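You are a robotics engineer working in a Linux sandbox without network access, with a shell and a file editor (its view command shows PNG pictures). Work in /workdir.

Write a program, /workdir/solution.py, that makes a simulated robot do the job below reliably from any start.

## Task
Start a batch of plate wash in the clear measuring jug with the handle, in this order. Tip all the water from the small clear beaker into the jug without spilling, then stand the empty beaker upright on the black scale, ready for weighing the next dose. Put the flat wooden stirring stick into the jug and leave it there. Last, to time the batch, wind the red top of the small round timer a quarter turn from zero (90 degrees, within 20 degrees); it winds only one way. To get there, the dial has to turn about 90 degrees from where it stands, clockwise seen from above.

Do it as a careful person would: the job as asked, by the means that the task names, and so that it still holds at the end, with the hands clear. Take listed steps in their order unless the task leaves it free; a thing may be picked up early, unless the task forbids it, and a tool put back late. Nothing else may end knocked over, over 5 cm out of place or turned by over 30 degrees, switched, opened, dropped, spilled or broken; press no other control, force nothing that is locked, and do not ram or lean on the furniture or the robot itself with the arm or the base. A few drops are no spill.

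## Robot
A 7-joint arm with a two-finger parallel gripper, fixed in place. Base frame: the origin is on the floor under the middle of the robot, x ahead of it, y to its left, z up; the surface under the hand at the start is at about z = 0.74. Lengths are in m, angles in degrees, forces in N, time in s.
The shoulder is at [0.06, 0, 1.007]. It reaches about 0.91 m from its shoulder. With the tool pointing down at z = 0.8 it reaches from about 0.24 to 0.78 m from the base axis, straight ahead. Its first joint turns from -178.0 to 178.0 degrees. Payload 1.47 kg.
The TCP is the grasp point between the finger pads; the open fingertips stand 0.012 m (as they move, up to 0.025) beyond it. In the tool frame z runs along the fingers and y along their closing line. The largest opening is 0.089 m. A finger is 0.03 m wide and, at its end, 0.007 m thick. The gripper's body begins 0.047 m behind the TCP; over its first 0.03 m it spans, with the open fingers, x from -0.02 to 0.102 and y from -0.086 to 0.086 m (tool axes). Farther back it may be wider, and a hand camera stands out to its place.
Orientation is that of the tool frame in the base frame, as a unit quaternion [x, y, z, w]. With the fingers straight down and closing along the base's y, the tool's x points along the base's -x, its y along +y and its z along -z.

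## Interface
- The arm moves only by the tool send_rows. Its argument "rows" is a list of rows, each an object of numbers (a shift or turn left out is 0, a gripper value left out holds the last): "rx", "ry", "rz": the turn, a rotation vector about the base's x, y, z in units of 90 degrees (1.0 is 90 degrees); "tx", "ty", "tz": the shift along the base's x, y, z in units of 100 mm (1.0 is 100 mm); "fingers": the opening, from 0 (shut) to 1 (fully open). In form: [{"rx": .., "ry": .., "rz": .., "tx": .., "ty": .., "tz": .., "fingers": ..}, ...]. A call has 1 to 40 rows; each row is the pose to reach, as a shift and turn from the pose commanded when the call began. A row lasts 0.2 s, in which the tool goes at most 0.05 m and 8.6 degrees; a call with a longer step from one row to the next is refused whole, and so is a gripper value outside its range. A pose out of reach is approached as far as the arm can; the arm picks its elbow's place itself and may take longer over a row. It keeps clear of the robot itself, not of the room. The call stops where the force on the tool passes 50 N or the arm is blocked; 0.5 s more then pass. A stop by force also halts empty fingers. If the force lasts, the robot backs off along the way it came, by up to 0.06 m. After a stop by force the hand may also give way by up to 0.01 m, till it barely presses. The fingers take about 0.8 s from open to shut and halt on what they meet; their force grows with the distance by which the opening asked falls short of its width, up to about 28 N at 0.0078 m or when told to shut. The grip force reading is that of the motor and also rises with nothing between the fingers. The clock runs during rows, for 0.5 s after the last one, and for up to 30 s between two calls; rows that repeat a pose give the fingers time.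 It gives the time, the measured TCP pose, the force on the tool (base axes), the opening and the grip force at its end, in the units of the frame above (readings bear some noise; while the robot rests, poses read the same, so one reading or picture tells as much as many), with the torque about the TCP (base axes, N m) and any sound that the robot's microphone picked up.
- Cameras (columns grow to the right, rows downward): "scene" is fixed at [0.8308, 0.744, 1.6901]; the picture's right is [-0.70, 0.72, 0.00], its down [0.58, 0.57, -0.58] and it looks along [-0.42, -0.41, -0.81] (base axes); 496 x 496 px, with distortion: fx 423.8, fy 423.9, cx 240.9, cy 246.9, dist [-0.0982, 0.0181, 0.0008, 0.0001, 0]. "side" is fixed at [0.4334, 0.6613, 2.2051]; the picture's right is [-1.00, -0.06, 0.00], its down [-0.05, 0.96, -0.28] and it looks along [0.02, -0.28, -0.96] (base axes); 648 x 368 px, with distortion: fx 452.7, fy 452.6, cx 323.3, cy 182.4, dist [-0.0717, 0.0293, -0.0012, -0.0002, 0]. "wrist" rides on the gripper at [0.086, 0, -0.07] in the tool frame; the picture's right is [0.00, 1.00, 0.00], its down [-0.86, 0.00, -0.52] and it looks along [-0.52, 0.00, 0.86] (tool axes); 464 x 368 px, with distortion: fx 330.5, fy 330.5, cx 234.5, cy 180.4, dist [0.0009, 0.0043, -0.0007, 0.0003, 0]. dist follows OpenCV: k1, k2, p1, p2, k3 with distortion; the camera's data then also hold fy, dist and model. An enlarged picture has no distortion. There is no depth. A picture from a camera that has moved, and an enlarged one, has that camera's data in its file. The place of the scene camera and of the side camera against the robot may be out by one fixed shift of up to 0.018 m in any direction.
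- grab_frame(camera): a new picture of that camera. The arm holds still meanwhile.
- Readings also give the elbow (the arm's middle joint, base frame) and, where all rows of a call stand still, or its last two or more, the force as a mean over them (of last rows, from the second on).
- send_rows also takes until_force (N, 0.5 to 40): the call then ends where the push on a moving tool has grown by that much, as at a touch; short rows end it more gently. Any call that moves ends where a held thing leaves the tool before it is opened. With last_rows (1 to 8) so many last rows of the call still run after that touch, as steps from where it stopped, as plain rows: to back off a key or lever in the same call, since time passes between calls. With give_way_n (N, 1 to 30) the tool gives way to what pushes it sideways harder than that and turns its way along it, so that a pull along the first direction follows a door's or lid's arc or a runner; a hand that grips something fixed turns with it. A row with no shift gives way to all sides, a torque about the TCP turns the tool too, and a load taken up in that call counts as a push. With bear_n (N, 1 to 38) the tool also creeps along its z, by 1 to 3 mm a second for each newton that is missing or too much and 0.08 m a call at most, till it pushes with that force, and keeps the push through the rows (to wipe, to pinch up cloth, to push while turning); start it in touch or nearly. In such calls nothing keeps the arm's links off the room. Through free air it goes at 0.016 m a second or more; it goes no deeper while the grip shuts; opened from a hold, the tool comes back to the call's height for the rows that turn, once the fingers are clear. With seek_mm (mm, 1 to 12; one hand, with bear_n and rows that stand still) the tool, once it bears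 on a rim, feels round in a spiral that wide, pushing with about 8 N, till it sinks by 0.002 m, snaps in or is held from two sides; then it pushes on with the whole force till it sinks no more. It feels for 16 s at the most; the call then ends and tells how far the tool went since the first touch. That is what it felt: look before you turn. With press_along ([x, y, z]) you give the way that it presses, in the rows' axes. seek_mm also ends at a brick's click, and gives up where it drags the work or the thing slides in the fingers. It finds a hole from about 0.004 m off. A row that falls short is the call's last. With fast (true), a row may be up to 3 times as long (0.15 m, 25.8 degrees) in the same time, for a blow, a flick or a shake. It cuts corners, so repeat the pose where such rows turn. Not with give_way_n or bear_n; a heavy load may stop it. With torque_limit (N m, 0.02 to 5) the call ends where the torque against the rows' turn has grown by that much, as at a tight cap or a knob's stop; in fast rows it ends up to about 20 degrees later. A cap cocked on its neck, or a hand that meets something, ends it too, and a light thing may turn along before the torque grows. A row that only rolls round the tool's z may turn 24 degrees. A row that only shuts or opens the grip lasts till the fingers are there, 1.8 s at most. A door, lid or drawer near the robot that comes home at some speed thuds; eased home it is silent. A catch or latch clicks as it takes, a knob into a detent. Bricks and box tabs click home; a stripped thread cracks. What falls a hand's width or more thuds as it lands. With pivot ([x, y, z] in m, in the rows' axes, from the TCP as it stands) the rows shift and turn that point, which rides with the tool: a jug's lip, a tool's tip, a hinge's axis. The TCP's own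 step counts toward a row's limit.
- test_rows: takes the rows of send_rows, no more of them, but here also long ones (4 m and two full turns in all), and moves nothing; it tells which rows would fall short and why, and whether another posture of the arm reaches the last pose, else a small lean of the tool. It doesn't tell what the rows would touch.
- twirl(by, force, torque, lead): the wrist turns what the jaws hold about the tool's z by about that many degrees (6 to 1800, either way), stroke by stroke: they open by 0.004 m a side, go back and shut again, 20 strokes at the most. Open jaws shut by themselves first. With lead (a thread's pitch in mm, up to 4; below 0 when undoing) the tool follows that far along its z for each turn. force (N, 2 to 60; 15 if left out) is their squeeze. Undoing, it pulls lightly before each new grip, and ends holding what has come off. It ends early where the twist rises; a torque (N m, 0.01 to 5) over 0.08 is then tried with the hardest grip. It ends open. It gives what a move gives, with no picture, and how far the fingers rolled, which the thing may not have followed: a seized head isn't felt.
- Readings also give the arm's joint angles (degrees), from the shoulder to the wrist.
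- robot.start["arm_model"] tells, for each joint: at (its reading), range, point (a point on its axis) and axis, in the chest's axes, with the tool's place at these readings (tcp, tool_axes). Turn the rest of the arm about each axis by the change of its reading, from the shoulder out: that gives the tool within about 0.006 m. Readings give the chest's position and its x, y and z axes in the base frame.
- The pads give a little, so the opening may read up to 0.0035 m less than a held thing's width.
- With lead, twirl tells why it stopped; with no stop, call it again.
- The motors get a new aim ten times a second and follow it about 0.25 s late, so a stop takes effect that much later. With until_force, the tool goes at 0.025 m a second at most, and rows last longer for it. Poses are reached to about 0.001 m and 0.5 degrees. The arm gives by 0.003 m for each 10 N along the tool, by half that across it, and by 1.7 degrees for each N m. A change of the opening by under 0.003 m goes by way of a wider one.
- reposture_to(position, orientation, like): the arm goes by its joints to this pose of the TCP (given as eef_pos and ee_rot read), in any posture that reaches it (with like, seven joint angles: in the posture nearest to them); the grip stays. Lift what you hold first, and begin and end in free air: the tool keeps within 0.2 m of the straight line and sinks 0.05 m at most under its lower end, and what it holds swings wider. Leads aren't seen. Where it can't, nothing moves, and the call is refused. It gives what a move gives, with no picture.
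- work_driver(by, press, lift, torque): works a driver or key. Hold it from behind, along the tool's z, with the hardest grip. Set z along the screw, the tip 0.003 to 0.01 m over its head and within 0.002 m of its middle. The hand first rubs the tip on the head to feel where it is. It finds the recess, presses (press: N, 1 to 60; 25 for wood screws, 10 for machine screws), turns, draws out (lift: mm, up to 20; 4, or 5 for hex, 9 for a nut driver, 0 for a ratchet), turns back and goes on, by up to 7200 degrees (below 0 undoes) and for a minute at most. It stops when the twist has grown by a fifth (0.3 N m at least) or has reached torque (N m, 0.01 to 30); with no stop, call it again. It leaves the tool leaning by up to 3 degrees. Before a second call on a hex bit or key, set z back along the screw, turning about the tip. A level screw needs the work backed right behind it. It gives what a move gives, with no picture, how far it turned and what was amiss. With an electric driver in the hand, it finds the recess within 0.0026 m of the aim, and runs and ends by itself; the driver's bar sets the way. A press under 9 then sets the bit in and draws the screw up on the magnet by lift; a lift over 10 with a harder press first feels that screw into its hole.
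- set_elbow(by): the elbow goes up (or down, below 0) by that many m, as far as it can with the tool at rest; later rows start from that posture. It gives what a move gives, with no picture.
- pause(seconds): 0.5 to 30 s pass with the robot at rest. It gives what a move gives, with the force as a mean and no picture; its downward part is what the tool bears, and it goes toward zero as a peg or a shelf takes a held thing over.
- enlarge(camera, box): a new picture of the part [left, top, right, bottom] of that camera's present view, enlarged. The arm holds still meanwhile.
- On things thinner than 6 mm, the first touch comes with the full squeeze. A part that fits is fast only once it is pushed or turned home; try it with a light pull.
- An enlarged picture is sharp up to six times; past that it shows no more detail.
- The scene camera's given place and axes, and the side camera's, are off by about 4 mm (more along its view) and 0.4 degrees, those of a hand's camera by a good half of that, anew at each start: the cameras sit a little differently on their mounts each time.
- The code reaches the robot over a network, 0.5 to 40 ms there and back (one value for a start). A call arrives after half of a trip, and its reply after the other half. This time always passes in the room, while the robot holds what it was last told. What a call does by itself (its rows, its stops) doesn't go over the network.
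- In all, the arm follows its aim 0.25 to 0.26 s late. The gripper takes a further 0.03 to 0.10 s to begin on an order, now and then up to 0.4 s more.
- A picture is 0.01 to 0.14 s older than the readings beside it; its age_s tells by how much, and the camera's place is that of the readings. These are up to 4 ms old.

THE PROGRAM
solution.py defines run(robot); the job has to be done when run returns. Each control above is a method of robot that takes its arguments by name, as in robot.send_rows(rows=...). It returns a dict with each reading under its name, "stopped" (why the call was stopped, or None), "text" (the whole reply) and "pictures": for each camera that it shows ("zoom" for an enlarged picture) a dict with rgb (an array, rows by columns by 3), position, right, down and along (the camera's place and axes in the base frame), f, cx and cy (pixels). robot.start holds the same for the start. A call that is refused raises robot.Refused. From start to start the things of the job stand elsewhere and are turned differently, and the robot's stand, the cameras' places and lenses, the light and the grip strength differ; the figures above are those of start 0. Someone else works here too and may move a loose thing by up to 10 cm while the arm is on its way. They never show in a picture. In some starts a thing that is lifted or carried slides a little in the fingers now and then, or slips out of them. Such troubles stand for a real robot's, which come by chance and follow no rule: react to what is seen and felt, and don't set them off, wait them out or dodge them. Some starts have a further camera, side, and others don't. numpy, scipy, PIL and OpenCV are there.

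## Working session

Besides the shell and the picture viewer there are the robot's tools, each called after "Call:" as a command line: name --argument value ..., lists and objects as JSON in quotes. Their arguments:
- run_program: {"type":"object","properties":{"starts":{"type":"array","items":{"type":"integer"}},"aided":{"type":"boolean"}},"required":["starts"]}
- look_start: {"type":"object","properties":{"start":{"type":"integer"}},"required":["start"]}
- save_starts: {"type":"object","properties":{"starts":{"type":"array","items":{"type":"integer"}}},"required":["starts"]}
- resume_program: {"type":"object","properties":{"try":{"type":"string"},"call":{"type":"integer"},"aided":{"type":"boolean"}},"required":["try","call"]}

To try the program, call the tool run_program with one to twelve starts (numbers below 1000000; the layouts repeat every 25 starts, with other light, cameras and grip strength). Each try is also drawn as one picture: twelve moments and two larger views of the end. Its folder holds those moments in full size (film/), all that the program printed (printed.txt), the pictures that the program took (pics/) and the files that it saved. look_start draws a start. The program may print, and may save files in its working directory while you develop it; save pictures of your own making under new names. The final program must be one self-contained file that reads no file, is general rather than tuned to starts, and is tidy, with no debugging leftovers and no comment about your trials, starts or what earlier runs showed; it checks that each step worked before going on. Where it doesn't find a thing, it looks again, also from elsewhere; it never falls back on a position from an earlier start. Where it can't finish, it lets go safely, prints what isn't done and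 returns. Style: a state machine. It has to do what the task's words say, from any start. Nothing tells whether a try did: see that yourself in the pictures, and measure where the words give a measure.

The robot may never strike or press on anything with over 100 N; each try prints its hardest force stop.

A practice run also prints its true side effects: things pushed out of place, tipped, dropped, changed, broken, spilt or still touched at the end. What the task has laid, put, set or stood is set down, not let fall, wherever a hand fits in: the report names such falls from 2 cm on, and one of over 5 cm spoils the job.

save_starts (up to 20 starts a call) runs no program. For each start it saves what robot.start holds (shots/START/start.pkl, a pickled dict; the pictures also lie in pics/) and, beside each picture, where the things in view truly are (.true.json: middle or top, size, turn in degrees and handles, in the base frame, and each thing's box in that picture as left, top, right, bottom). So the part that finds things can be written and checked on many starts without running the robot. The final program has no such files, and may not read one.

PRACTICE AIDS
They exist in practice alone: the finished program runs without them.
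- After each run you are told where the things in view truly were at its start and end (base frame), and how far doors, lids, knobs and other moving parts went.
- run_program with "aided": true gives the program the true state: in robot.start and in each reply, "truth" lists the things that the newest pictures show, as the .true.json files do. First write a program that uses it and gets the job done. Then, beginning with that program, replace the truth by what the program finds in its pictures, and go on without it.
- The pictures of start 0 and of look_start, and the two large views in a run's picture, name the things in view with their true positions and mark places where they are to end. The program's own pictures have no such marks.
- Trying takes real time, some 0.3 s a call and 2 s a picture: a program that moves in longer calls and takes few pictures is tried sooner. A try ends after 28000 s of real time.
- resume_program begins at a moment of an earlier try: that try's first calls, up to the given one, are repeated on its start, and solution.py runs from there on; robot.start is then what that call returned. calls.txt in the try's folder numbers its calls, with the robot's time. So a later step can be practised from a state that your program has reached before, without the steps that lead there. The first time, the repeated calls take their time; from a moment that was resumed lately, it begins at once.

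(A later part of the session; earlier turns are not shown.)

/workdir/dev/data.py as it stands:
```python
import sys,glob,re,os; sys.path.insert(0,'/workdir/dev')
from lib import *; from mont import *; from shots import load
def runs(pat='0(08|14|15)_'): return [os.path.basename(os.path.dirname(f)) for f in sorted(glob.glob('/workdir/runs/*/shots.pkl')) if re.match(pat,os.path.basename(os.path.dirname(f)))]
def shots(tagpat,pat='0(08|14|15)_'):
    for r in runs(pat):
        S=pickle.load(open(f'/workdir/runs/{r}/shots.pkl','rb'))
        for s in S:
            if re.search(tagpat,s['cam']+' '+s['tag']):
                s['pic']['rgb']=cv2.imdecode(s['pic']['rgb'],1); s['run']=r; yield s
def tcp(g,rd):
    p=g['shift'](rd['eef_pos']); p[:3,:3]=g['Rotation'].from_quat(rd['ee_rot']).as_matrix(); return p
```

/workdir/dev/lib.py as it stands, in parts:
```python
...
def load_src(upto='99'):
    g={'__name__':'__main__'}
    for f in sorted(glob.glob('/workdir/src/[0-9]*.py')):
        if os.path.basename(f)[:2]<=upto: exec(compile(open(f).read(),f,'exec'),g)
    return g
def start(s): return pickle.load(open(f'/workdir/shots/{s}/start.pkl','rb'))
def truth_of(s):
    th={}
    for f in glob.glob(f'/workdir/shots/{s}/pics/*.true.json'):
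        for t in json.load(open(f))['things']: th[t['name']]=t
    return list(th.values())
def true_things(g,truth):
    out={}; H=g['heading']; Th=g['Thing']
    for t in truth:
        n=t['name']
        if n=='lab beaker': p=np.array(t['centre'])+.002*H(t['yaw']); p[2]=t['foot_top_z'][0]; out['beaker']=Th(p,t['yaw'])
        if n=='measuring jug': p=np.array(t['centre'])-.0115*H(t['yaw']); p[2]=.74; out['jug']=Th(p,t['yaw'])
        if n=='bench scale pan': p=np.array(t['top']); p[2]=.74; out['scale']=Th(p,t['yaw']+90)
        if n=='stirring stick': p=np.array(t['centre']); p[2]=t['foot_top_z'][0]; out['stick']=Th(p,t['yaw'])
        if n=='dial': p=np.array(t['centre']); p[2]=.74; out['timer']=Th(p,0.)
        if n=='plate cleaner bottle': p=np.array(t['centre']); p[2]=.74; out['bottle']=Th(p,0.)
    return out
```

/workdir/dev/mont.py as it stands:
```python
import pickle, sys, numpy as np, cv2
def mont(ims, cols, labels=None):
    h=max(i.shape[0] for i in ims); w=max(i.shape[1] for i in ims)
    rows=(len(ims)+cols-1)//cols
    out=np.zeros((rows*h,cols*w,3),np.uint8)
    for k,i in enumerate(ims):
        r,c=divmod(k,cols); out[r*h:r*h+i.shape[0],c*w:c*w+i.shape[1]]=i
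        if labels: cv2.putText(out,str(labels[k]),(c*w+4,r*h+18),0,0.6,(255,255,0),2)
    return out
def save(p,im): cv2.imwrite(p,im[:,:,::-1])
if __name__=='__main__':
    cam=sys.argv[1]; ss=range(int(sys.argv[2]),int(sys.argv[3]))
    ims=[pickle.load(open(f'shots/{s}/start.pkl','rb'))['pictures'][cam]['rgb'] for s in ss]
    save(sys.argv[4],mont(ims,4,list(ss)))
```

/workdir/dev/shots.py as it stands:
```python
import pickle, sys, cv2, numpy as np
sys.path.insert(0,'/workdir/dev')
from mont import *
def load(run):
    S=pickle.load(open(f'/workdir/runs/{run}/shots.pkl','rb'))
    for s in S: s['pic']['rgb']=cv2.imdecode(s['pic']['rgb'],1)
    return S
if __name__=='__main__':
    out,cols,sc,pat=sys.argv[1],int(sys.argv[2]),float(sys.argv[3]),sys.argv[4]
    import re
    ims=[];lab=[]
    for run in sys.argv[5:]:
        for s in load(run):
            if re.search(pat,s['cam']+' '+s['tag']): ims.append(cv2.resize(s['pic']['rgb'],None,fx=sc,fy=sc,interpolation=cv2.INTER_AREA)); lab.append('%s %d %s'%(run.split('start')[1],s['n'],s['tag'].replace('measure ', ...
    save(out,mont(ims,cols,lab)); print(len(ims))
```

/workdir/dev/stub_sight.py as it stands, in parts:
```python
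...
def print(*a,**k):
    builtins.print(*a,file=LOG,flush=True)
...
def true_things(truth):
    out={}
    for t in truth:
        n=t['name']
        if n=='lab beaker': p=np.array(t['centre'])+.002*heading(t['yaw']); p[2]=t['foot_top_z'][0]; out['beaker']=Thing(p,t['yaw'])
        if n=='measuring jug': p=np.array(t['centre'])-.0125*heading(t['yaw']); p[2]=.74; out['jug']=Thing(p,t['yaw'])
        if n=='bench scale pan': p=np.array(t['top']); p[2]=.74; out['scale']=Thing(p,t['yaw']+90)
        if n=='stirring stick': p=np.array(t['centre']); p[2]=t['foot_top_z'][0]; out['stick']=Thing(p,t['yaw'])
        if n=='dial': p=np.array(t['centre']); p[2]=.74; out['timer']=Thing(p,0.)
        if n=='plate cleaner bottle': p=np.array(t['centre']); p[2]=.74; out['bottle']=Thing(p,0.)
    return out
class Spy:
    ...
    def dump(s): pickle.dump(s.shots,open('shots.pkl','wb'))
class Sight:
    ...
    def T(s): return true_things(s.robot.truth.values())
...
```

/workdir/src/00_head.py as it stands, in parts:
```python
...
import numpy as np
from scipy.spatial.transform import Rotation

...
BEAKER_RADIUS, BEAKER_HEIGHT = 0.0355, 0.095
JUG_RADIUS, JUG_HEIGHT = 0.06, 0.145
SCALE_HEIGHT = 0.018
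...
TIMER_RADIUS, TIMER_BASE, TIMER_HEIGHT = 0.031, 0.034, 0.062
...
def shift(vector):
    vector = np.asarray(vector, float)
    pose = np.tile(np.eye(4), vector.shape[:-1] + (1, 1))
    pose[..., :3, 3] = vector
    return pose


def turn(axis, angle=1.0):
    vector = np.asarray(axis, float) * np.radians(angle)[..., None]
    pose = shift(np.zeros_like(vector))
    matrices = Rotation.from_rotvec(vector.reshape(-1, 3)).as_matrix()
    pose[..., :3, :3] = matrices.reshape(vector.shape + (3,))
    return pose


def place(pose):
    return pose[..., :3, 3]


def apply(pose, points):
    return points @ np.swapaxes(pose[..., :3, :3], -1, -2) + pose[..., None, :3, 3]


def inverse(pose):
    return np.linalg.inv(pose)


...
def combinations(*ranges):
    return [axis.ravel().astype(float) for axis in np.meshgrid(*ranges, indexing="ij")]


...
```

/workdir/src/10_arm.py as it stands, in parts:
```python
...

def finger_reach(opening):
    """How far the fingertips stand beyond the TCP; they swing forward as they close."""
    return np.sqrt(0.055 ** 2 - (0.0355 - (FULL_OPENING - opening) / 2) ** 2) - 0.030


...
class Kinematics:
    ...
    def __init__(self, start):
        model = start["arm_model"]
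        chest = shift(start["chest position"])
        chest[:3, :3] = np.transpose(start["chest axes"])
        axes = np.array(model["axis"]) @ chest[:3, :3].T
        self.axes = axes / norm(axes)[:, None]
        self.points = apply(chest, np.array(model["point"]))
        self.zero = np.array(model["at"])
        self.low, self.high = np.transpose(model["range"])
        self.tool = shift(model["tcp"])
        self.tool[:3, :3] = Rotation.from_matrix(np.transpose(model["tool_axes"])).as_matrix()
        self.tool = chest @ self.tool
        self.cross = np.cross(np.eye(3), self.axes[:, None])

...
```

View /workdir/dev/m.png

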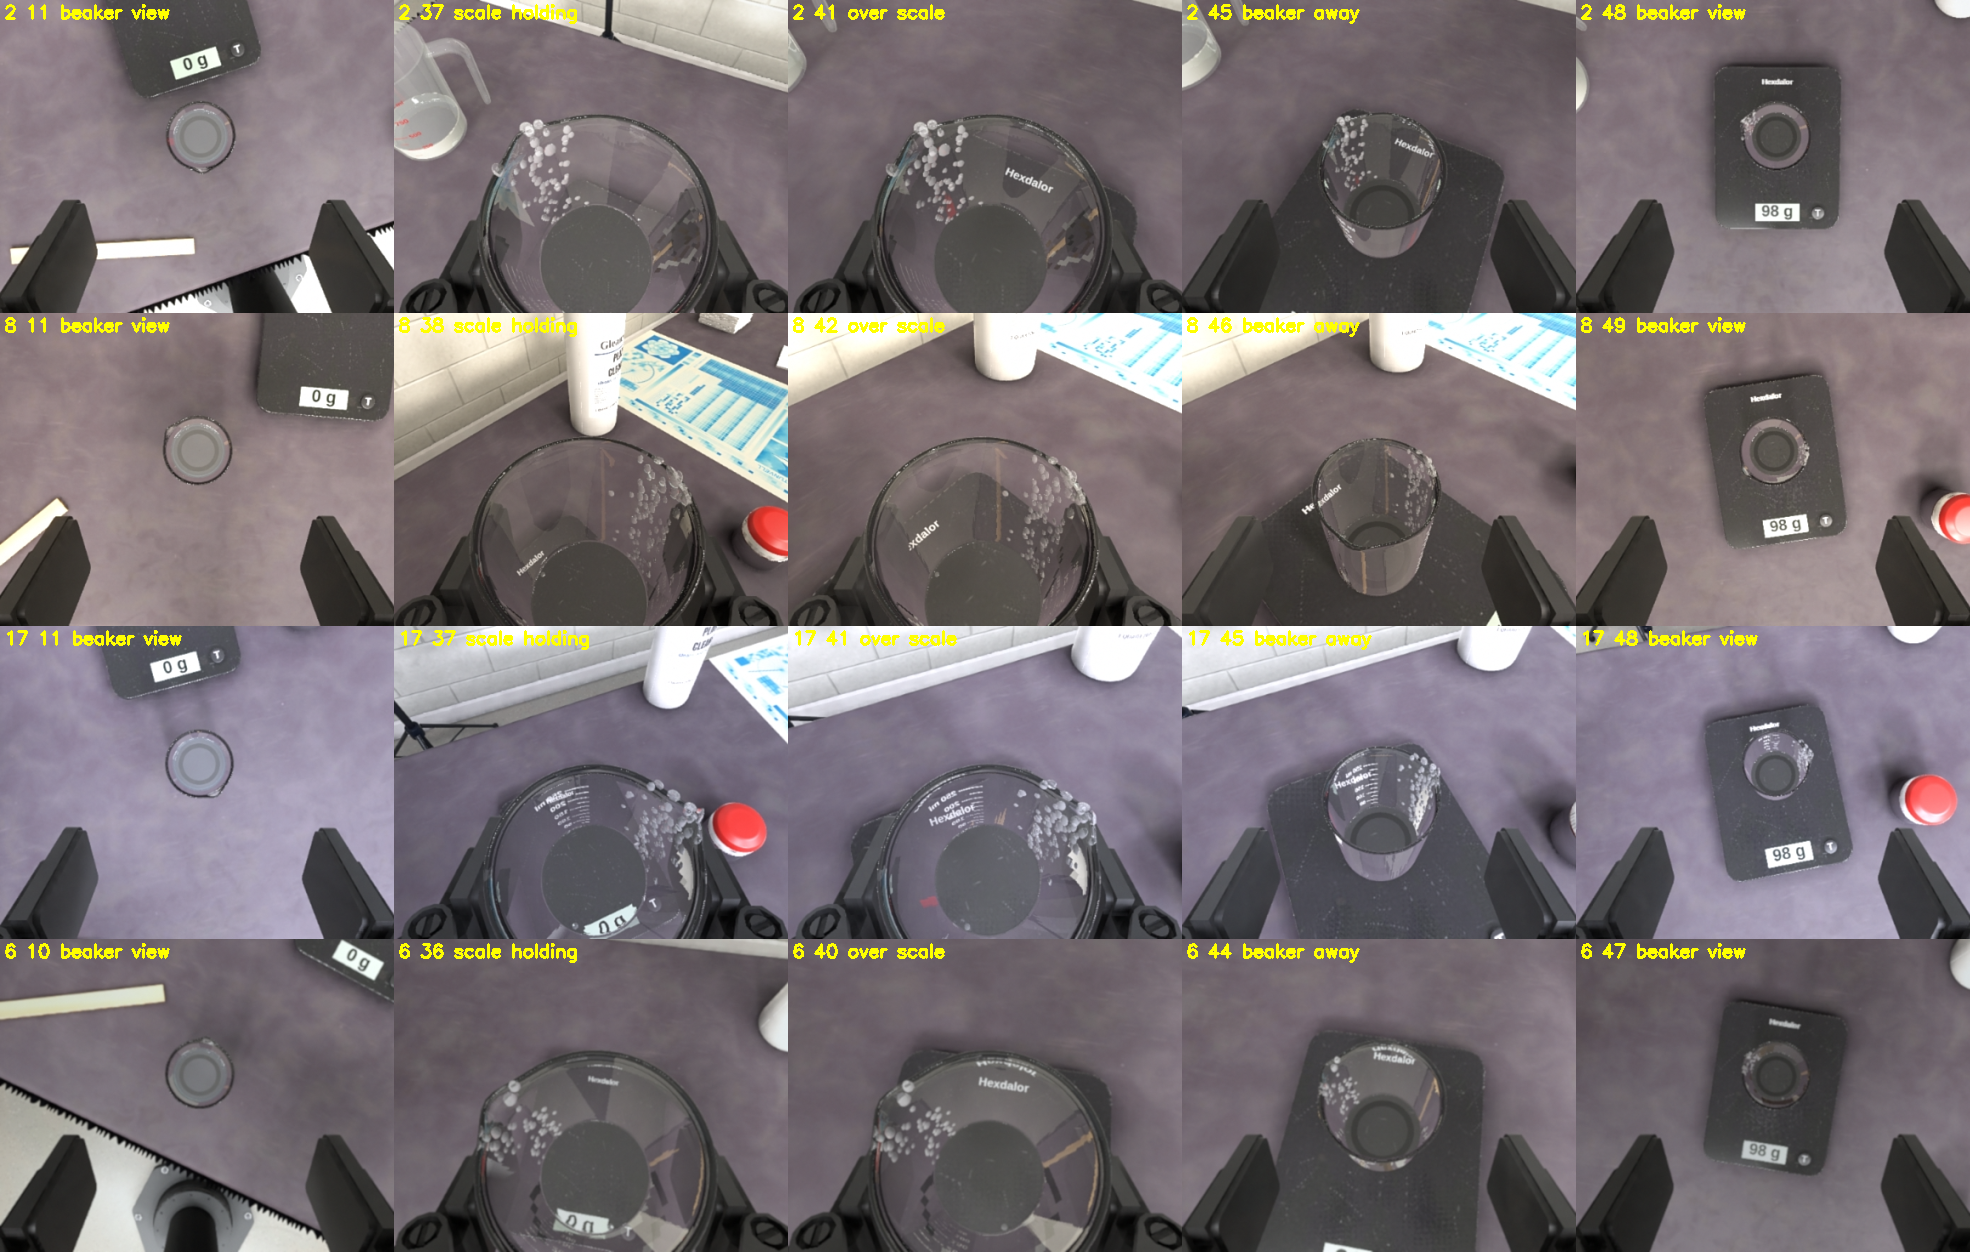

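```bash
cd /workdir && cat > src/40_sight.py <<'E'


# ---------------------------------------------------------------- seeing

class Picture:
    """A picture with its camera, as lightness, redness and what is not hidden."""

    def __init__(self, data, correction=np.zeros(3)):
        self.pose = shift(data["position"])
        self.pose[:3, :3] = np.column_stack([data["right"], data["down"], data["along"]])
        self.pose = self.pose @ shift(correction)
        self.focal = np.array([data["f"], data.get("fy", data["f"])])
        self.middle = np.array([data["cx"], data["cy"]])
        self.lens = np.array(data.get("dist", np.zeros(5)))
        red, green, blue = np.moveaxis(data["rgb"].astype(np.float32), -1, 0)
        self.light = np.log(0.3 * red + 0.5 * green + 0.2 * blue + 25)
        self.redness = (red - np.maximum(green, blue)) / (red + 40)
        self.shown = np.zeros_like(red)
        self.shown[2:-2, 2:-2] = 1

    def project(self, points):
        seen = (points - place(self.pose)) @ self.pose[:3, :3]
        flat = seen[..., :2] / np.maximum(seen[..., 2:], 1e-3)
        square = np.minimum(np.sum(flat ** 2, -1, keepdims=True), 1.5)
        pixels = self.middle + self.focal * flat * (1 + square * (self.lens[0] + square * self.lens[1]))
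        return np.clip(pixels, -9999, 9999).astype(np.float32)

    def hide_fingers(self, opening):
        corners = np.array([(x, opening / 2 + out, finger_reach(opening) - back) for x in (-0.016, 0.016)
                            for out, back in ((-0.001, 0), (0.01, 0), (-0.001, 0.06), (0.035, 0.06))])
        for side in (-1, 1):
            pixels = self.project(apply(self.pose @ inverse(HAND_CAMERA), corners * [1, side, 1]))
            cv2.fillConvexPoly(self.shown, cv2.convexHull(pixels.astype(np.int32)), 0)
        return self

    def sample(self, layer, points, blur):
        """A layer's values at rows of points, blurred over that length."""
        pixels = blur * self.focal[0] / norm(points.mean((0, 1)) - place(self.pose))
        layer = cv2.GaussianBlur(layer, (0, 0), max(pixels, 0.6))
        return cv2.remap(layer, self.project(points), None, cv2.INTER_LINEAR)

    def edges(self, grid, step, look):
        """Direction and clearness of the edges on a grid of points, and where the grid is shown."""
        shown = cv2.erode(np.float32(self.sample(self.shown, grid, 0.45 * step) > 0.98), np.ones((3, 3)))
        if not shown.any():
            return shown, shown
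        values = self.sample(self.redness if look == "redder" else self.light, grid, 0.45 * step)
        slope = (cv2.Scharr(values, -1, 1, 0) + 1j * cv2.Scharr(values, -1, 0, 1)) * shown / 32
        size = np.abs(slope)
        faint = GRAIN * np.median(size[shown > 0]) + FAINT[look]
        if look == "edge":
            slope = slope ** 2 / (size + 1e-9)
        return slope / np.hypot(cv2.dilate(size, np.ones((DIL, DIL))), faint), shown

DIL=5
GRAIN=2.0
FAINT={"edge":.002,"lighter":.02,"redder":.05}
DOUBT=0.25


def camera_correction(pictures):
    """How far the hand camera is from its given place, going by the open fingers in its pictures."""
    ends = np.array([[(15, 53.3, -7), (15, 52.7, 9)], [(15, 51.7, 11), (15, 47.7, 11)],
                     [(12, 44.5, 9.8), (-11, 44.5, 9.7)], [(-13.2, 44.5, 7), (-13.2, 44.5, -12)]]) / 1000
    picture = Picture(dict(pictures[0], rgb=np.mean([data["rgb"] for data in pictures], 0)))
    points = np.linspace(ends[:, 0], ends[:, 1], 8, axis=1)
    points = apply(inverse(HAND_CAMERA), np.concatenate([points, points[:, ::-1] * [1, -1, 1]]))
    outward = np.cross(points, np.gradient(points, axis=1))
    outward = (0.0004 * outward / norm(outward)[..., None]).reshape(-1, 3)
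    correction = np.zeros(3)
    for step in (0.001, 0.0002):
        tried = correction + np.column_stack(combinations(*[np.arange(-8, 9) * step] * 3))
        outside, inside = (picture.sample(picture.light, apply(picture.pose, points.reshape(-1, 3) + side * outward
                                                               - tried[:, None]), 0) for side in (1, -1))
        contrast = (outside - inside).mean(-1)
        correction = tried[np.argmax(contrast)]
    return correction if contrast.max() > 0.15 else np.zeros(3)


@dataclass
class Outline:
    """A level curve on a thing, as x + iy, and how the picture changes across it from right to left."""
    points: np.ndarray
    height: float
    look: str                               # "lighter", "redder" or any "edge"
    weight: float

    def stencil(self, yaw, step, size):
        """The curve's normals and its length, drawn round the corner of a square array."""
        points = self.points * np.exp(1j * np.radians(yaw)) / step
        middles, normals = (points[1:] + points[:-1]) / 2, np.diff(points) * 1j
        length = np.abs(normals) + 1e-9
        normals = (normals / length) ** (2 if self.look == "edge" else 1)
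        cells = np.round(middles + np.array([1, 1j, -1, -1j])[:, None] * (0.25 + 0.25j))
        cells = (cells.imag % size * size + cells.real % size).astype(int).ravel()
        real, imag, share = (np.bincount(cells, np.tile(value * length, 4), size ** 2).reshape(size, size)
                             * self.weight / length.sum() / 4 for value in (normals.real, normals.imag, 1))
        return np.complex64(real + 1j * imag), np.float32(share)


def ring(radius, spout=0.0, spout_width=1.0):
    angle = np.linspace(-180, 180, 361)
    bulge = spout * np.maximum(1 - (180 - np.abs(angle)) / spout_width, 0) ** 1.5
    return (radius + bulge) * np.exp(1j * np.radians(angle))


def polyline(*corners):
    return np.concatenate([np.linspace(a, b, int(abs(b - a) / 0.001)) for a, b in zip(corners, corners[1:])])


def oblong(left, right, half):
    return polyline(*(complex(x, y) for x, y in ((left, -half), (right, -half), (right, half), (left, half), (left, -half))))


SHAPES = {
    "beaker": [Outline(ring(0.034, 0.004, 22), BEAKER_HEIGHT, "edge", 0.75),
               Outline(ring(0.033), 0.003, "edge", 0.25)],
    "jug": [Outline(ring(0.059, 0.016, 48), JUG_HEIGHT, "edge", 0.45),
            Outline(polyline(0.062 - 0.0105j, 0.096 - 0.0105j, 0.096 + 0.0105j, 0.062 + 0.0105j), 0.125, "edge", 0.15),
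            Outline(ring(0.0495), 0.017, "lighter", 0.4)],
    "scale": [Outline(oblong(-0.128, 0.092, 0.084), SCALE_HEIGHT, "edge", 0.7),
              Outline(oblong(-0.118, -0.094, 0.03), SCALE_HEIGHT, "lighter", 0.3)],
    "stick": [Outline(oblong(-0.125, 0.125, 0.011), 0.004, "lighter", 0.85),
              Outline(polyline(0.125 - 0.01j, 0.125 + 0.01j), 0.004, "lighter", 0.075),
              Outline(polyline(-0.125 + 0.01j, -0.125 - 0.01j), 0.004, "lighter", 0.075)],
    "timer": [Outline(ring(TIMER_RADIUS), 0.052, "redder", 1.0)],
}


@dataclass
class Match:
    score: float                            # edges found along the outlines, less a share of what shows of them
    seen: float                             # how much of the outlines the pictures show
    pose: np.ndarray

    @property
    def quality(self):
        return self.score / max(self.seen, 0.05) + DOUBT


def scan(pictures, shape, frame, distance, yaws, step, count):
    """The best matches of a shape that stands on a frame's plane, within a distance of its origin."""
    span = round(distance / step)
    reach = span + int(max(np.abs(outline.points).max() for outline in shape) / step) + 2
    size = fft.next_fast_len(2 * reach + 1)
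    ticks = (np.arange(size) - reach) * step
    grid = apply(frame, np.dstack(np.meshgrid(ticks, ticks, [0.0])))
    spectra = {}
    for height, look in {(outline.height, outline.look) for outline in shape}:
        maps = [picture.edges(grid + height * frame[:3, 2], step, look) for picture in pictures]
        edges, shown = (sum(parts) for parts in zip(*maps))
        spectra[height, look] = fft.fft2(np.complex64(edges / np.maximum(shown, 1))), fft.fft2(np.minimum(shown, 1))
    sums = np.zeros((len(yaws), 2, 2 * span + 1, 2 * span + 1), np.float32)
    window = slice(reach - span, reach + span + 1)
    for i, yaw in enumerate(yaws):
        for part in range(2):
            pass
        stencils = [outline.stencil(yaw, step, size) for outline in shape]
        for part in range(2):
            product = sum(spectra[outline.height, outline.look][part] * fft.fft2(stencil[part]).conj()
                          for outline, stencil in zip(shape, stencils))
            sums[i, part] = fft.ifft2(product).real[window, window]
    offsets = np.dstack(np.meshgrid(ticks[window], ticks[window], [0.0]))
    scores = sums[:, 0] - DOUBT * sums[:, 1]
    best = scores.max(0) - 0.01 * norm(offsets) / distance
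    rows, columns = np.nonzero(best == cv2.dilate(best, np.ones((round(0.05 / step) | 1,) * 2)))
    matches = []
    for row, column in sorted(zip(rows, columns), key=lambda cell: -best[cell])[:count]:
        i = np.argmax(scores[:, row, column])
        pose = frame @ shift(offsets[row, column]) @ turn(Z, yaws[i])
        matches.append(Match(scores[i, row, column], sums[i, 1, row, column], pose))
    return matches


YAWS = {"beaker": np.zeros(1), "jug": np.arange(0, 360, 15.0), "scale": np.arange(0, 360, 5.0),
        "stick": np.arange(0, 180, 3.0), "timer": np.zeros(1)}
FINE_YAWS = {"beaker": np.arange(0, 360, 15.0), "jug": np.arange(-15, 16, 3.0), "scale": np.arange(-4, 4.1, 1.0),
             "stick": np.arange(-3, 3.1, 0.5), "timer": np.zeros(1)}


def search(pictures, name, centre, distance, count):
    """The best matches for a thing near a point."""
    rough = scan(pictures, SHAPES[name], shift(centre), distance, YAWS[name], 0.003, count)
    matches = [scan(pictures, SHAPES[name], match.pose, 0.006, FINE_YAWS[name], 0.001, 1)[0] for match in rough]
    return sorted(matches, key=lambda match: -match.score)
E
python3 - <<'E'
import re
p='/workdir/src/00_head.py'; s=open(p).read()
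s=s.replace("from scipy.spatial.transform","from scipy import fft\nfrom scipy.spatial.transform")
open(p,'w').write(s)
p='/workdir/src/10_arm.py'; s=open(p).read()
s=s.replace('''def finger_reach(opening):''','''HAND_CAMERA = shift([0.086, 0, -0.0704]) @ turn(Y, -31.13) @ turn(Z, 90.0)


def finger_reach(opening):''',1)
open(p,'w').write(s)
E
cd dev && cat >> data.py <<'E'
def corrections(g):
    f='/workdir/dev/corr.pkl'; C=pickle.load(open(f,'rb')) if os.path.exists(f) else {}
    for r in runs('0'):
        if r not in C:
            O=[s['pic'] for s in load(r) if s['cam']=='wrist' and s['reading']['grip_width']>.0882][:5]
            C[r]=g['camera_correction'](O); pickle.dump(C,open(f,'wb'))
    return C
def pic(g,s,C,fingers=True):
    if s['cam']!='wrist': return g['Picture'](s['pic'])
    P=g['Picture'](s['pic'],C[s['run']])
    return P.hide_fingers(s['reading']['grip_width']) if fingers else P
E
cat > t_close.py <<'E'
from data import *
g=load_src(); 
for a in sys.argv[3:]: exec(a,g)
norm=g['norm']; rows={}; C=corrections(g)
rng=np.random.default_rng(0)
for s in shots(sys.argv[1],sys.argv[2]):
    name=g.get('NAME') or [n for n in g['SHAPES'] if n in s['tag']][0]
    TT=true_things(g,s['truth'].values()); T=TT[name]; key=s['cam']+' '+s['tag'].replace('measure ','')
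    if name=='beaker' and abs(T.foot[2]-.74)>.004 and abs(T.foot[2]-.758)>.004: continue
    if name=='jug':
        if norm((TT['stick'].foot-T.foot)[:2])<.1: continue
        if s['n']>32: key+=' wet'
    if name=='scale' and norm((TT['beaker'].foot-T.foot)[:2])<.1: key+=' B'
    P=pic(g,s,C)
    t0=time.time(); F=g['search']([P],g.get('SHAPE') or name,T.foot+np.r_[rng.normal(0,.005,2),0],.12,3); dt=time.time()-t0
    lim=.012 if s['cam']=='wrist' else .04
    d=[norm(m.pose[:3,3]-T.foot) for m in F]; good=[F[i] for i in range(len(F)) if d[i]<lim]; bad=[F[i] for i in range(len(F)) if d[i]>=lim]
    if good:
        m=good[0]; p=m.pose; dy=g['wrap'](np.degrees(np.arctan2(p[1,0],p[0,0]))-T.yaw); sc=m.score; q=m.quality
        if name=='stick': dy=(dy+90)%180-90
        e=(p[:3,3]-T.foot)
    else: sc,dy,e,q=-1,0,np.zeros(3),-1
    rows.setdefault(key+(' up' if T.foot[2]>.75 else ''),[]).append((sc,max([m.score for m in bad],default=-1),norm(e)*1000,0 if name=='timer' else dy,dt,q,max([m.quality for m in bad if m.score>.04],default=-1),s['run'][1:].replace('_start','/')+':%d'%s['n']))
for k,R in rows.items():
    A=np.array([r[:7] for r in R]); print('%-26s n%3d true %.2f/%.2f q %.2f/%.2f| false %.2f/%.2f q %.2f| margin %.2f| err %.1f/%.1f| yaw %.0f/%.0f| %.1fs'%(k,len(R),A[:,0].min(),np.median(A[:,0]),A[:,5].min(),np.median(A[:,5]),A[:,1].max(),np.median(A[:,1]),A[:,6].max(),(A[:,0]-A[:,1]).min(),np.median(A[:,2]),A[:,2].max(),np.median(abs(A[:,3])),abs(A[:,3]).max(),A[:,4].mean()),*[R[i][7] for i in np.argsort(A[:,0]-A[:,1])[:3]])
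E
export OPENBLAS_NUM_THREADS=1; python3 -c "
from data import *
g=load_src(); C=corrections(g); print({k:(v*1000).round(1).tolist() for k,v in list(C.items())[:8]})"; python3 t_close.py 'wrist (measure (timer|beaker)|at grasp (timer|beaker))' '0(08|14|15)_' > o1.txt & python3 t_close.py 'wrist (measure (stick|jug view|scale view)|at grasp stick)' '0(08|14|15)_'; wait; cat o1.txt
```

```text
Traceback (most recent call last):
  File "<string>", line 3, in <module>
    g=load_src(); C=corrections(g); print({k:(v*1000).round(1).tolist() for k,v in list(C.items())[:8]})
                    ~~~~~~~~~~~^^^
  File "/workdir/dev/data.py", line 17, in corrections
    C[r]=g['camera_correction'](O); pickle.dump(C,open(f,'wb'))
         ~~~~~~~~~~~~~~~~~~~~~~^^^
  File "/workdir/src/40_sight.py", line 65, in camera_correction
    picture = Picture(dict(pictures[0], rgb=np.mean([data["rgb"] for data in pictures], 0)))
                           ~~~~~~~~^^^
IndexError: list index out of range
Traceback (most recent call last):
  File "/workdir/dev/t_close.py", line 4, in <module>
    norm=g['norm']; rows={}; C=corrections(g)
                               ~~~~~~~~~~~^^^
  File "/workdir/dev/data.py", line 17, in corrections
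    C[r]=g['camera_correction'](O); pickle.dump(C,open(f,'wb'))
         ~~~~~~~~~~~~~~~~~~~~~~^^^
  File "/workdir/src/40_sight.py", line 65, in camera_correction
    picture = Picture(dict(pictures[0], rgb=np.mean([data["rgb"] for data in pictures], 0)))
                           ~~~~~~~~^^^
IndexError: list index out of range
Traceback (most recent call last):
  File "/workdir/dev/t_close.py", line 4, in <module>
    norm=g['norm']; rows={}; C=corrections(g)
                               ~~~~~~~~~~~^^^
  File "/workdir/dev/data.py", line 17, in corrections
    C[r]=g['camera_correction'](O); pickle.dump(C,open(f,'wb'))
         ~~~~~~~~~~~~~~~~~~~~~~^^^
  File "/workdir/src/40_sight.py", line 65, in camera_correction
    picture = Picture(dict(pictures[0], rgb=np.mean([data["rgb"] for data in pictures], 0)))
                           ~~~~~~~~^^^
IndexError: list index out of range
```

```bash
cd /workdir/dev && sed -i "s/for r in runs('0'):/for r in runs('0(08|14|15|1[6-9]|[2-9])'):/" data.py && export OPENBLAS_NUM_THREADS=1; python3 -c "
from data import *
g=load_src(); C=corrections(g); print({k:(v*1000).round(1).tolist() for k,v in list(C.items())[:8]})"; python3 t_close.py 'wrist (measure (timer|beaker)|at grasp (timer|beaker))' '0(08|14|15)_' > o1.txt & python3 t_close.py 'wrist (measure (stick|jug view|scale view)|at grasp stick)' '0(08|14|15)_'; wait; cat o1.txt
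```

```text
{'007_start17': [-0.2, -0.2, -3.6], '007_start19': [0.0, 0.4, -2.2], '008_start0': [-0.6, -1.0, 2.2], '008_start1': [0.2, -3.2, 0.0], '008_start2': [-1.4, 1.2, 0.4], '008_start3': [-1.6, 2.4, 1.0], '008_start5': [-0.6, -0.6, -2.2], '008_start6': [-0.6, 2.6, -0.8]}
wrist scale view           n 30 true 0.28/0.36 q 0.53/0.61| false 0.33/0.24 q 0.58| margin 0.06| err 2.0/6.1| yaw 0/0| 1.3s 08/3:4 14/8:5 14/3:4
wrist jug view             n 30 true 0.27/0.38 q 0.52/0.63| false -0.02/-0.04 q -1.00| margin 0.31| err 3.0/5.3| yaw 1/23| 0.7s 08/1:7 15/45:18 14/19:7
wrist stick view           n 48 true 0.56/0.63 q 0.81/0.88| false 0.44/0.14 q 0.71| margin 0.19| err 1.2/2.6| yaw 0/1| 1.2s 15/45:16 14/7:10 14/19:53
wrist jug view wet         n 17 true -0.02/0.03 q 0.23/0.28| false -0.03/-0.05 q -1.00| margin 0.03| err 1.9/5.9| yaw 1/2| 0.7s 14/7:87 14/17:50 14/7:51
wrist stick before near    n 18 true 0.30/0.63 q 0.82/0.89| false 0.42/0.15 q 0.72| margin 0.14| err 1.0/3.0| yaw 0/0| 1.2s 14/10:55 08/0:54 14/19:56
wrist stick before grasp   n 18 true 0.31/0.51 q 0.86/0.92| false 0.40/0.21 q 0.70| margin 0.08| err 0.7/1.8| yaw 0/0| 1.2s 08/2:95 14/10:57 14/19:58
wrist at grasp stick       n 18 true 0.09/0.32 q 0.74/0.92| false 0.24/0.21 q 0.77| margin 0.02| err 0.8/10.1| yaw 0/5| 1.2s 14/10:59 14/8:61 14/7:61
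wrist timer view           n 45 true 0.50/0.60 q 0.75/0.85| false 0.00/-0.00 q -1.00| margin 0.50| err 0.9/2.1| yaw 0/0| 0.0s 14/5:89 08/1:86 08/5:3
wrist beaker view          n 30 true 0.21/0.29 q 0.46/0.54| false 0.07/-0.01 q 0.34| margin 0.19| err 1.8/3.5| yaw 8/157| 0.3s 14/9:10 14/11:10 15/35:18
wrist beaker before near   n 18 true 0.23/0.27 q 0.49/0.52| false 0.06/0.02 q 0.58| margin 0.19| err 1.9/3.1| yaw 7/164| 0.3s 14/12:14 14/7:14 14/8:14
wrist beaker before grasp  n 18 true 0.21/0.28 q 0.46/0.53| false 0.11/0.02 q 0.54| margin 0.17| err 1.7/2.8| yaw 2/140| 0.3s 14/10:14 14/19:15 14/7:16
wrist at grasp beaker      n 18 true 0.12/0.16 q 0.44/0.50| false 0.06/0.01 q 0.36| margin 0.10| err 2.6/3.6| yaw 4/110| 0.3s 08/1:18 14/11:16 14/19:17
wrist beaker away up       n 15 true 0.10/0.13 q 0.35/0.38| false 0.07/0.01 q 0.53| margin 0.03| err 2.0/3.1| yaw 18/77| 0.2s 14/8:46 14/2:45 14/5:46
wrist beaker view up       n 15 true 0.14/0.22 q 0.39/0.47| false -0.01/-0.04 q -1.00| margin 0.16| err 2.7/3.7| yaw 12/152| 0.2s 14/10:47 14/6:47 14/8:49
wrist timer before near    n 15 true 0.50/0.57 q 0.75/0.82| false 0.01/-0.00 q -1.00| margin 0.50| err 0.7/1.9| yaw 0/0| 0.0s 08/1:88 14/8:91 14/6:88
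wrist timer before grasp   n 15 true 0.29/0.37 q 0.54/0.62| false 0.03/-0.00 q -1.00| margin 0.26| err 0.8/2.1| yaw 0/0| 0.0s 14/8:93 14/2:92 08/2:139
wrist at grasp timer       n 15 true 0.20/0.24 q 0.45/0.49| false 0.01/-0.00 q -1.00| margin 0.20| err 7.0/8.5| yaw 0/0| 0.0s 14/5:95 14/9:92 14/11:92
```

```bash
cd /workdir/dev && cat > t_bias.py <<'E'
from data import *
g=load_src(); C=corrections(g); norm=g['norm']
for a in sys.argv[1:]: exec(a,g)
for name,tag,sel in(('jug','jug view',lambda s:s['n']<32),('jug','jug view',lambda s:44<s['n']<56),('scale','scale view',None),('beaker','beaker view',lambda s:s['n']<32),('beaker','beaker before grasp',None),('beaker','beaker view',lambda s:s['n']>32)):
    L=[]
    for s in shots('wrist measure '+tag):
        if sel and not sel(s): continue
        T=true_things(g,s['truth'].values())[name]; P=pic(g,s,C); row=[]
        for o in g['SHAPES'][name]:
            m=g['scan']([P],[o],T.pose,.008,np.zeros(1),.001,1)[0]; row.append([*(np.linalg.inv(T.pose)@m.pose)[:2,3]*1000,m.quality*100])
        L.append(row)
    L=np.array(L); print(tag,len(L),'mean',L.mean(0).round(1).tolist(),'sd',L.std(0).round(1).tolist())
E
OPENBLAS_NUM_THREADS=1 python3 t_bias.py; cd ..; python3 dev/shots.py dev/m.png 4 1 'jug view' 014_start7 014_start17 014_start19 008_start1
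```

```text
jug view 30 mean [[-1.3, -0.5, 54.9], [0.2, -0.6, 64.4], [-2.4, -0.4, 89.5]] sd [[1.2, 1.5, 3.9], [2.5, 1.5, 6.4], [1.3, 1.6, 2.7]]
jug view 15 mean [[-1.3, -0.5, 55.2], [-0.1, -0.5, 65.9], [-1.8, -0.7, 13.0]] sd [[1.1, 1.5, 3.9], [2.6, 1.3, 6.6], [3.1, 3.9, 4.4]]
scale view 30 mean [[1.3, 0.6, 58.1], [2.2, 0.2, 79.4]] sd [[1.0, 1.2, 4.6], [0.8, 1.1, 7.1]]
beaker view 30 mean [[-0.5, -0.2, 62.5], [-0.3, -0.2, 43.9]] sd [[1.4, 1.2, 3.0], [4.7, 4.8, 2.8]]
beaker before grasp 18 mean [[-0.8, 0.5, 61.8], [-0.8, 1.2, 45.2]] sd [[0.9, 1.2, 4.1], [3.1, 2.6, 2.7]]
beaker view 15 mean [[-2.1, -0.3, 48.8], [-0.5, -0.3, 58.7]] sd [[1.0, 1.5, 4.0], [1.0, 1.7, 11.7]]
12
```

View /workdir/dev/m.png

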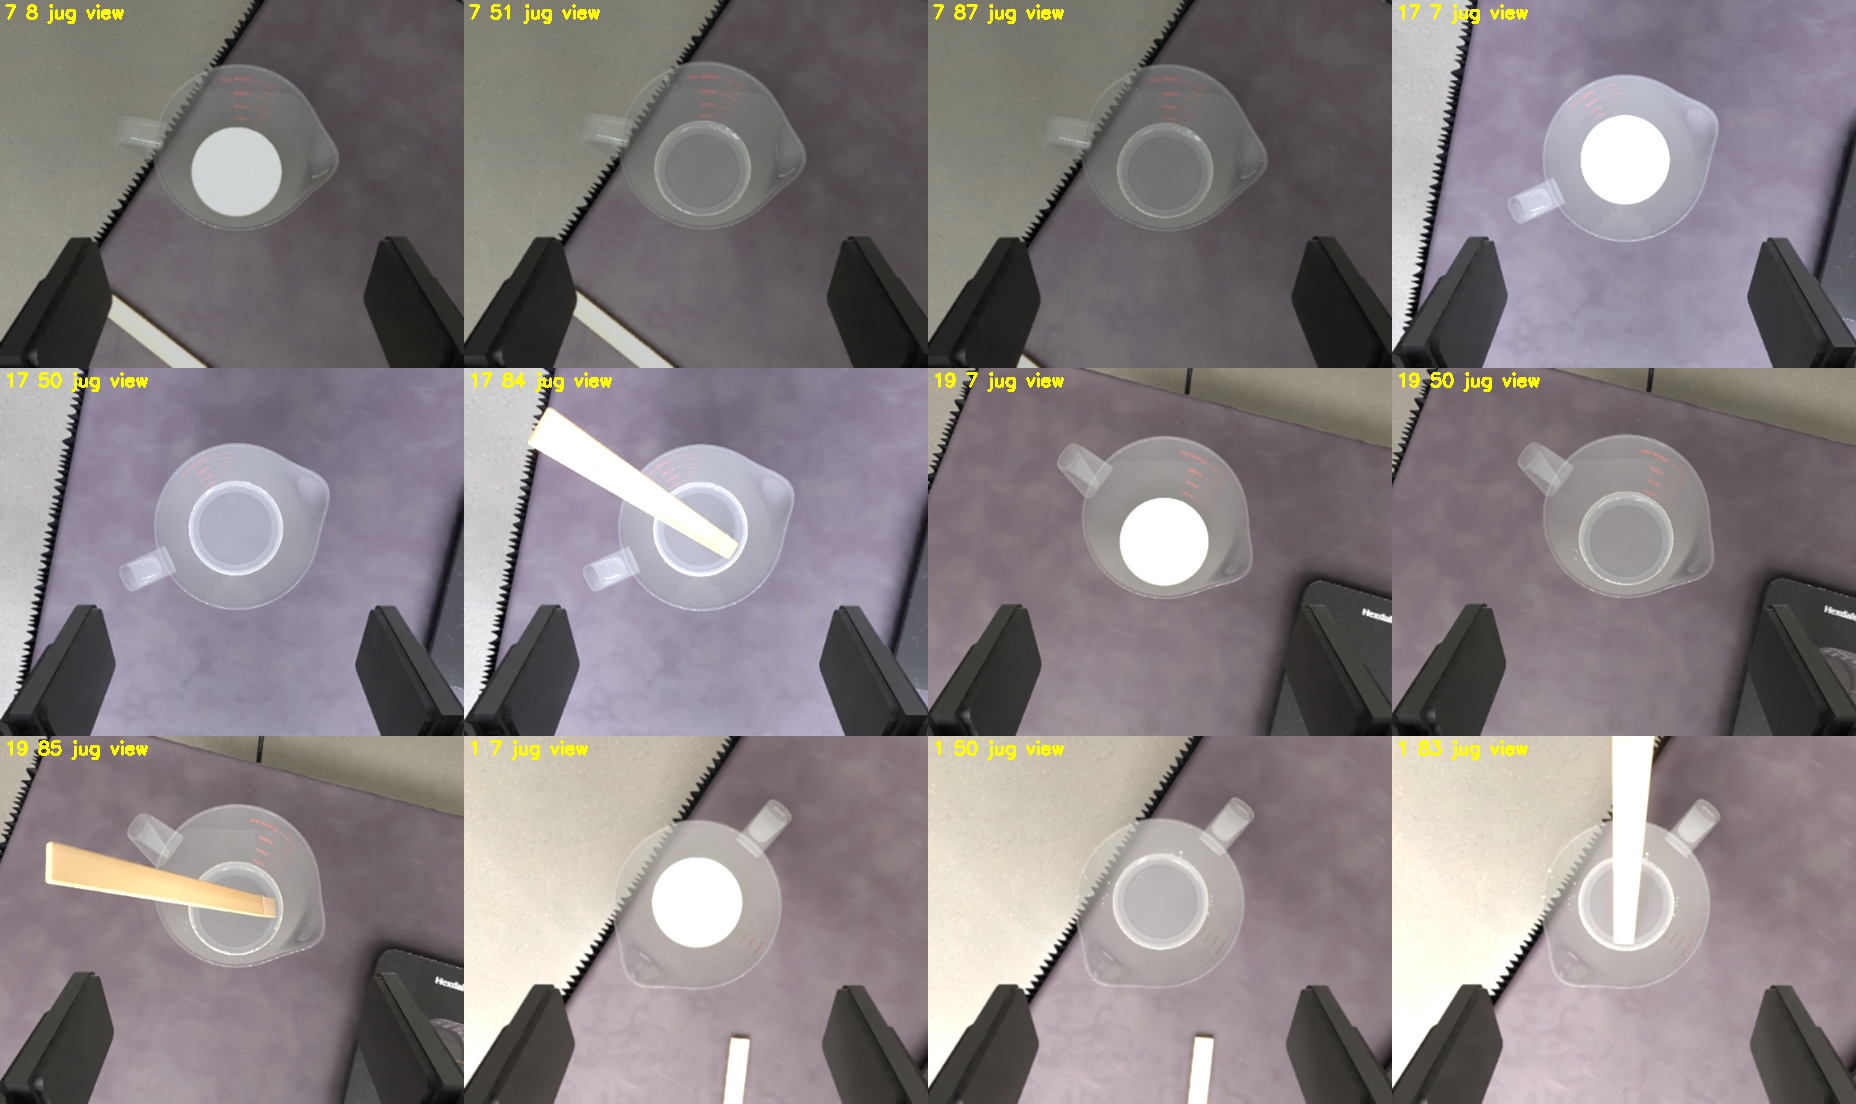

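```bash
cd /workdir && python3 - <<'E'
p='/workdir/src/40_sight.py'; s=open(p).read()
a=s.index('SHAPES = {'); b=s.index('@dataclass\nclass Match')
s=s[:a]+'''JUG_RIM = [Outline(ring(0.059, 0.016, 48), JUG_HEIGHT, "edge", 0.45),
           Outline(polyline(0.062 - 0.0105j, 0.097 - 0.0105j, 0.097 + 0.0105j, 0.062 + 0.0105j), 0.125, "edge", 0.2)]
SHAPES = {
    "beaker": [Outline(ring(0.034, 0.004, 22), BEAKER_HEIGHT, "edge", 0.75),
               Outline(ring(0.033), 0.003, "edge", 0.25)],
    "jug": JUG_RIM + [Outline(ring(0.0495), 0.017, "lighter", 0.35)],
    "filled jug": JUG_RIM + [Outline(ring(0.05), 0.031, "edge", 0.35)],
    "scale": [Outline(oblong(-0.127, 0.093, 0.084), SCALE_HEIGHT, "edge", 0.7),
              Outline(oblong(-0.116, -0.092, 0.03), SCALE_HEIGHT, "lighter", 0.3)],
    "stick": [Outline(oblong(-0.125, 0.125, 0.011), 0.004, "lighter", 0.85),
              Outline(polyline(0.125 - 0.01j, 0.125 + 0.01j), 0.004, "lighter", 0.075),
              Outline(polyline(-0.125 + 0.01j, -0.125 - 0.01j), 0.004, "lighter", 0.075)],
    "timer": [Outline(ring(TIMER_RADIUS), 0.052, "redder", 1.0)],
}


'''+s[b:]
s=s.replace('''        for part in range(2):
            pass
''','')
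s=s.replace('''"stick": np.arange(0, 180, 3.0), ''','''"filled jug": np.arange(0, 360, 15.0), "stick": np.arange(0, 180, 3.0), ''').replace('''"stick": np.arange(-3, 3.1, 0.5), ''','''"filled jug": np.arange(-15, 16, 3.0), "stick": np.arange(-3, 3.1, 0.5), ''')
open(p,'w').write(s)
E
sed -i 's/-.0115\*H/-.0135*H/' dev/lib.py; sed -i 's/-.0125\*heading/-.0135*heading/' dev/stub_sight.py
cd dev; cat > t_survey.py <<'E'
from data import *
g=load_src(); C=corrections(g); norm=g['norm']
for a in sys.argv[2:]: exec(a,g)
def report(lab,pics,TT,lim):
    out=lab; t0=time.time()
    for name in('timer','jug','scale','stick','beaker'):
        F=g['search'](pics,name,np.array([.5,.22,.74]),.68,5); d=[norm(m.pose[:3,3]-TT[name].foot) for m in F]
        good=[i for i in range(len(F)) if d[i]<lim]; bad=[F[i] for i in range(len(F)) if d[i]>.15]
        out+=' | %s '%name[:3]+('#%d %.2f'%(good[0],F[good[0]].score) if good else ' MISS  ')+' f%.2f'%max([m.score for m in bad],default=0)
    print(out,'%.0fs'%(time.time()-t0),flush=True)
if sys.argv[1]=='wrist':
    for r in runs('015'):
        S=[s for s in load(r) if s['cam']=='wrist' and re.match('start|survey',s['tag'])]
        report(r,[pic(g,dict(s,run=r),C) for s in S],true_things(g,S[-1]['truth'].values()),.02)
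else:
    for s in range(0,25,2):
        st=start(s)
        if sys.argv[1] in st['pictures']: report('%2d'%s,[g['Picture'](st['pictures'][sys.argv[1]])],true_things(g,truth_of(s)),.045)
E
export OPENBLAS_NUM_THREADS=1; (python3 t_survey.py scene > o1.txt &  python3 t_survey.py wrist; wait; cat o1.txt)
```

```text
015_start25 | tim #0 0.45 f0.03 | jug #0 0.14 f0.03 | sca #0 0.19 f0.16 | sti #1 0.19 f0.27 | bea #1 0.09 f0.11 19s
015_start29 | tim #0 0.47 f0.00 | jug #0 0.36 f0.02 | sca #0 0.32 f0.13 | sti #0 0.61 f0.20 | bea #0 0.17 f0.07 18s
015_start33 | tim #0 0.43 f-0.00 | jug #0 0.14 f0.04 | sca #0 0.33 f0.12 | sti #0 0.60 f0.21 | bea #1 0.21 f0.22 18s
015_start35 | tim #0 0.42 f0.00 | jug #0 0.29 f0.04 | sca #0 0.27 f0.14 | sti #0 0.60 f0.33 | bea #0 0.25 f0.14 20s
015_start38 | tim #0 0.39 f0.01 | jug #0 0.35 f0.04 | sca #0 0.29 f0.15 | sti #0 0.46 f0.17 | bea #0 0.09 f0.07 20s
015_start39 | tim #0 0.38 f0.00 | jug #0 0.31 f0.03 | sca #0 0.25 f0.14 | sti #0 0.45 f0.27 | bea #0 0.21 f0.10 20s
015_start40 | tim #0 0.34 f0.00 | jug #0 0.17 f0.02 | sca #0 0.29 f0.08 | sti #0 0.51 f0.23 | bea #0 0.17 f0.04 18s
015_start41 | tim #0 0.44 f0.03 | jug #0 0.22 f0.06 | sca #0 0.25 f0.15 | sti #0 0.44 f0.41 | bea #0 0.17 f0.07 17s
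015_start43 | tim #0 0.46 f0.02 | jug #0 0.18 f0.04 | sca #0 0.16 f0.14 | sti #0 0.37 f0.22 | bea #0 0.13 f0.09 18s
015_start44 | tim #0 0.26 f-0.00 | jug #0 0.19 f0.03 | sca #0 0.22 f0.08 | sti #0 0.42 f0.21 | bea #0 0.17 f0.04 17s
015_start45 | tim #0 0.36 f0.06 | jug #0 0.27 f0.05 | sca #0 0.29 f0.20 | sti #0 0.56 f0.27 | bea #0 0.19 f0.16 16s
015_start49 | tim #0 0.39 f-0.00 | jug #0 0.31 f0.02 | sca #0 0.30 f0.12 | sti #0 0.60 f0.21 | bea #0 0.13 f0.11 20s
 0 | tim #0 0.26 f0.01 | jug #0 0.22 f0.03 | sca #0 0.35 f0.16 | sti #0 0.61 f0.22 | bea #0 0.16 f0.11 14s
 2 | tim #0 0.31 f-0.06 | jug #0 0.33 f0.04 | sca #0 0.40 f0.12 | sti #0 0.63 f0.27 | bea #0 0.20 f0.11 13s
 4 | tim #0 0.23 f0.00 | jug #0 0.20 f0.04 | sca #0 0.45 f0.10 | sti #0 0.61 f0.22 | bea #0 0.19 f0.08 12s
 6 | tim #0 0.39 f0.01 | jug #0 0.17 f0.06 | sca #0 0.23 f0.17 | sti #0 0.63 f0.26 | bea #1 0.10 f0.17 13s
 8 | tim #0 0.24 f0.00 | jug #0 0.31 f0.05 | sca #0 0.41 f0.12 | sti #0 0.56 f0.21 | bea #0 0.17 f0.14 14s
10 | tim #0 0.31 f-0.05 | jug #0 0.25 f0.03 | sca #0 0.24 f0.10 | sti #0 0.56 f0.31 | bea #0 0.19 f0.13 13s
12 | tim #0 0.35 f0.00 | jug #0 0.20 f0.02 | sca #0 0.36 f0.11 | sti #0 0.59 f0.20 | bea #1 0.16 f0.16 14s
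14 | tim #0 0.26 f0.00 | jug #0 0.16 f0.05 | sca #0 0.33 f0.13 | sti #0 0.58 f0.18 | bea  MISS   f0.10 14s
16 | tim #0 0.44 f0.00 | jug #0 0.23 f0.05 | sca #0 0.28 f0.11 | sti #0 0.56 f0.10 | bea #0 0.19 f0.07 14s
18 | tim #0 0.27 f-0.00 | jug #0 0.33 f0.04 | sca #0 0.36 f0.15 | sti #0 0.63 f0.24 | bea #0 0.27 f0.06 13s
20 | tim #0 0.48 f0.00 | jug #0 0.24 f0.05 | sca #0 0.20 f0.12 | sti #0 0.62 f0.16 | bea #0 0.17 f0.16 12s
22 | tim #0 0.35 f-0.04 | jug #0 0.31 f0.03 | sca #0 0.34 f0.12 | sti #0 0.64 f0.25 | bea #0 0.21 f0.10 13s
24 | tim #0 0.38 f0.00 | jug #0 0.18 f0.04 | sca #0 0.28 f0.15 | sti #0 0.68 f0.22 | bea  MISS   f0.13 13s
```

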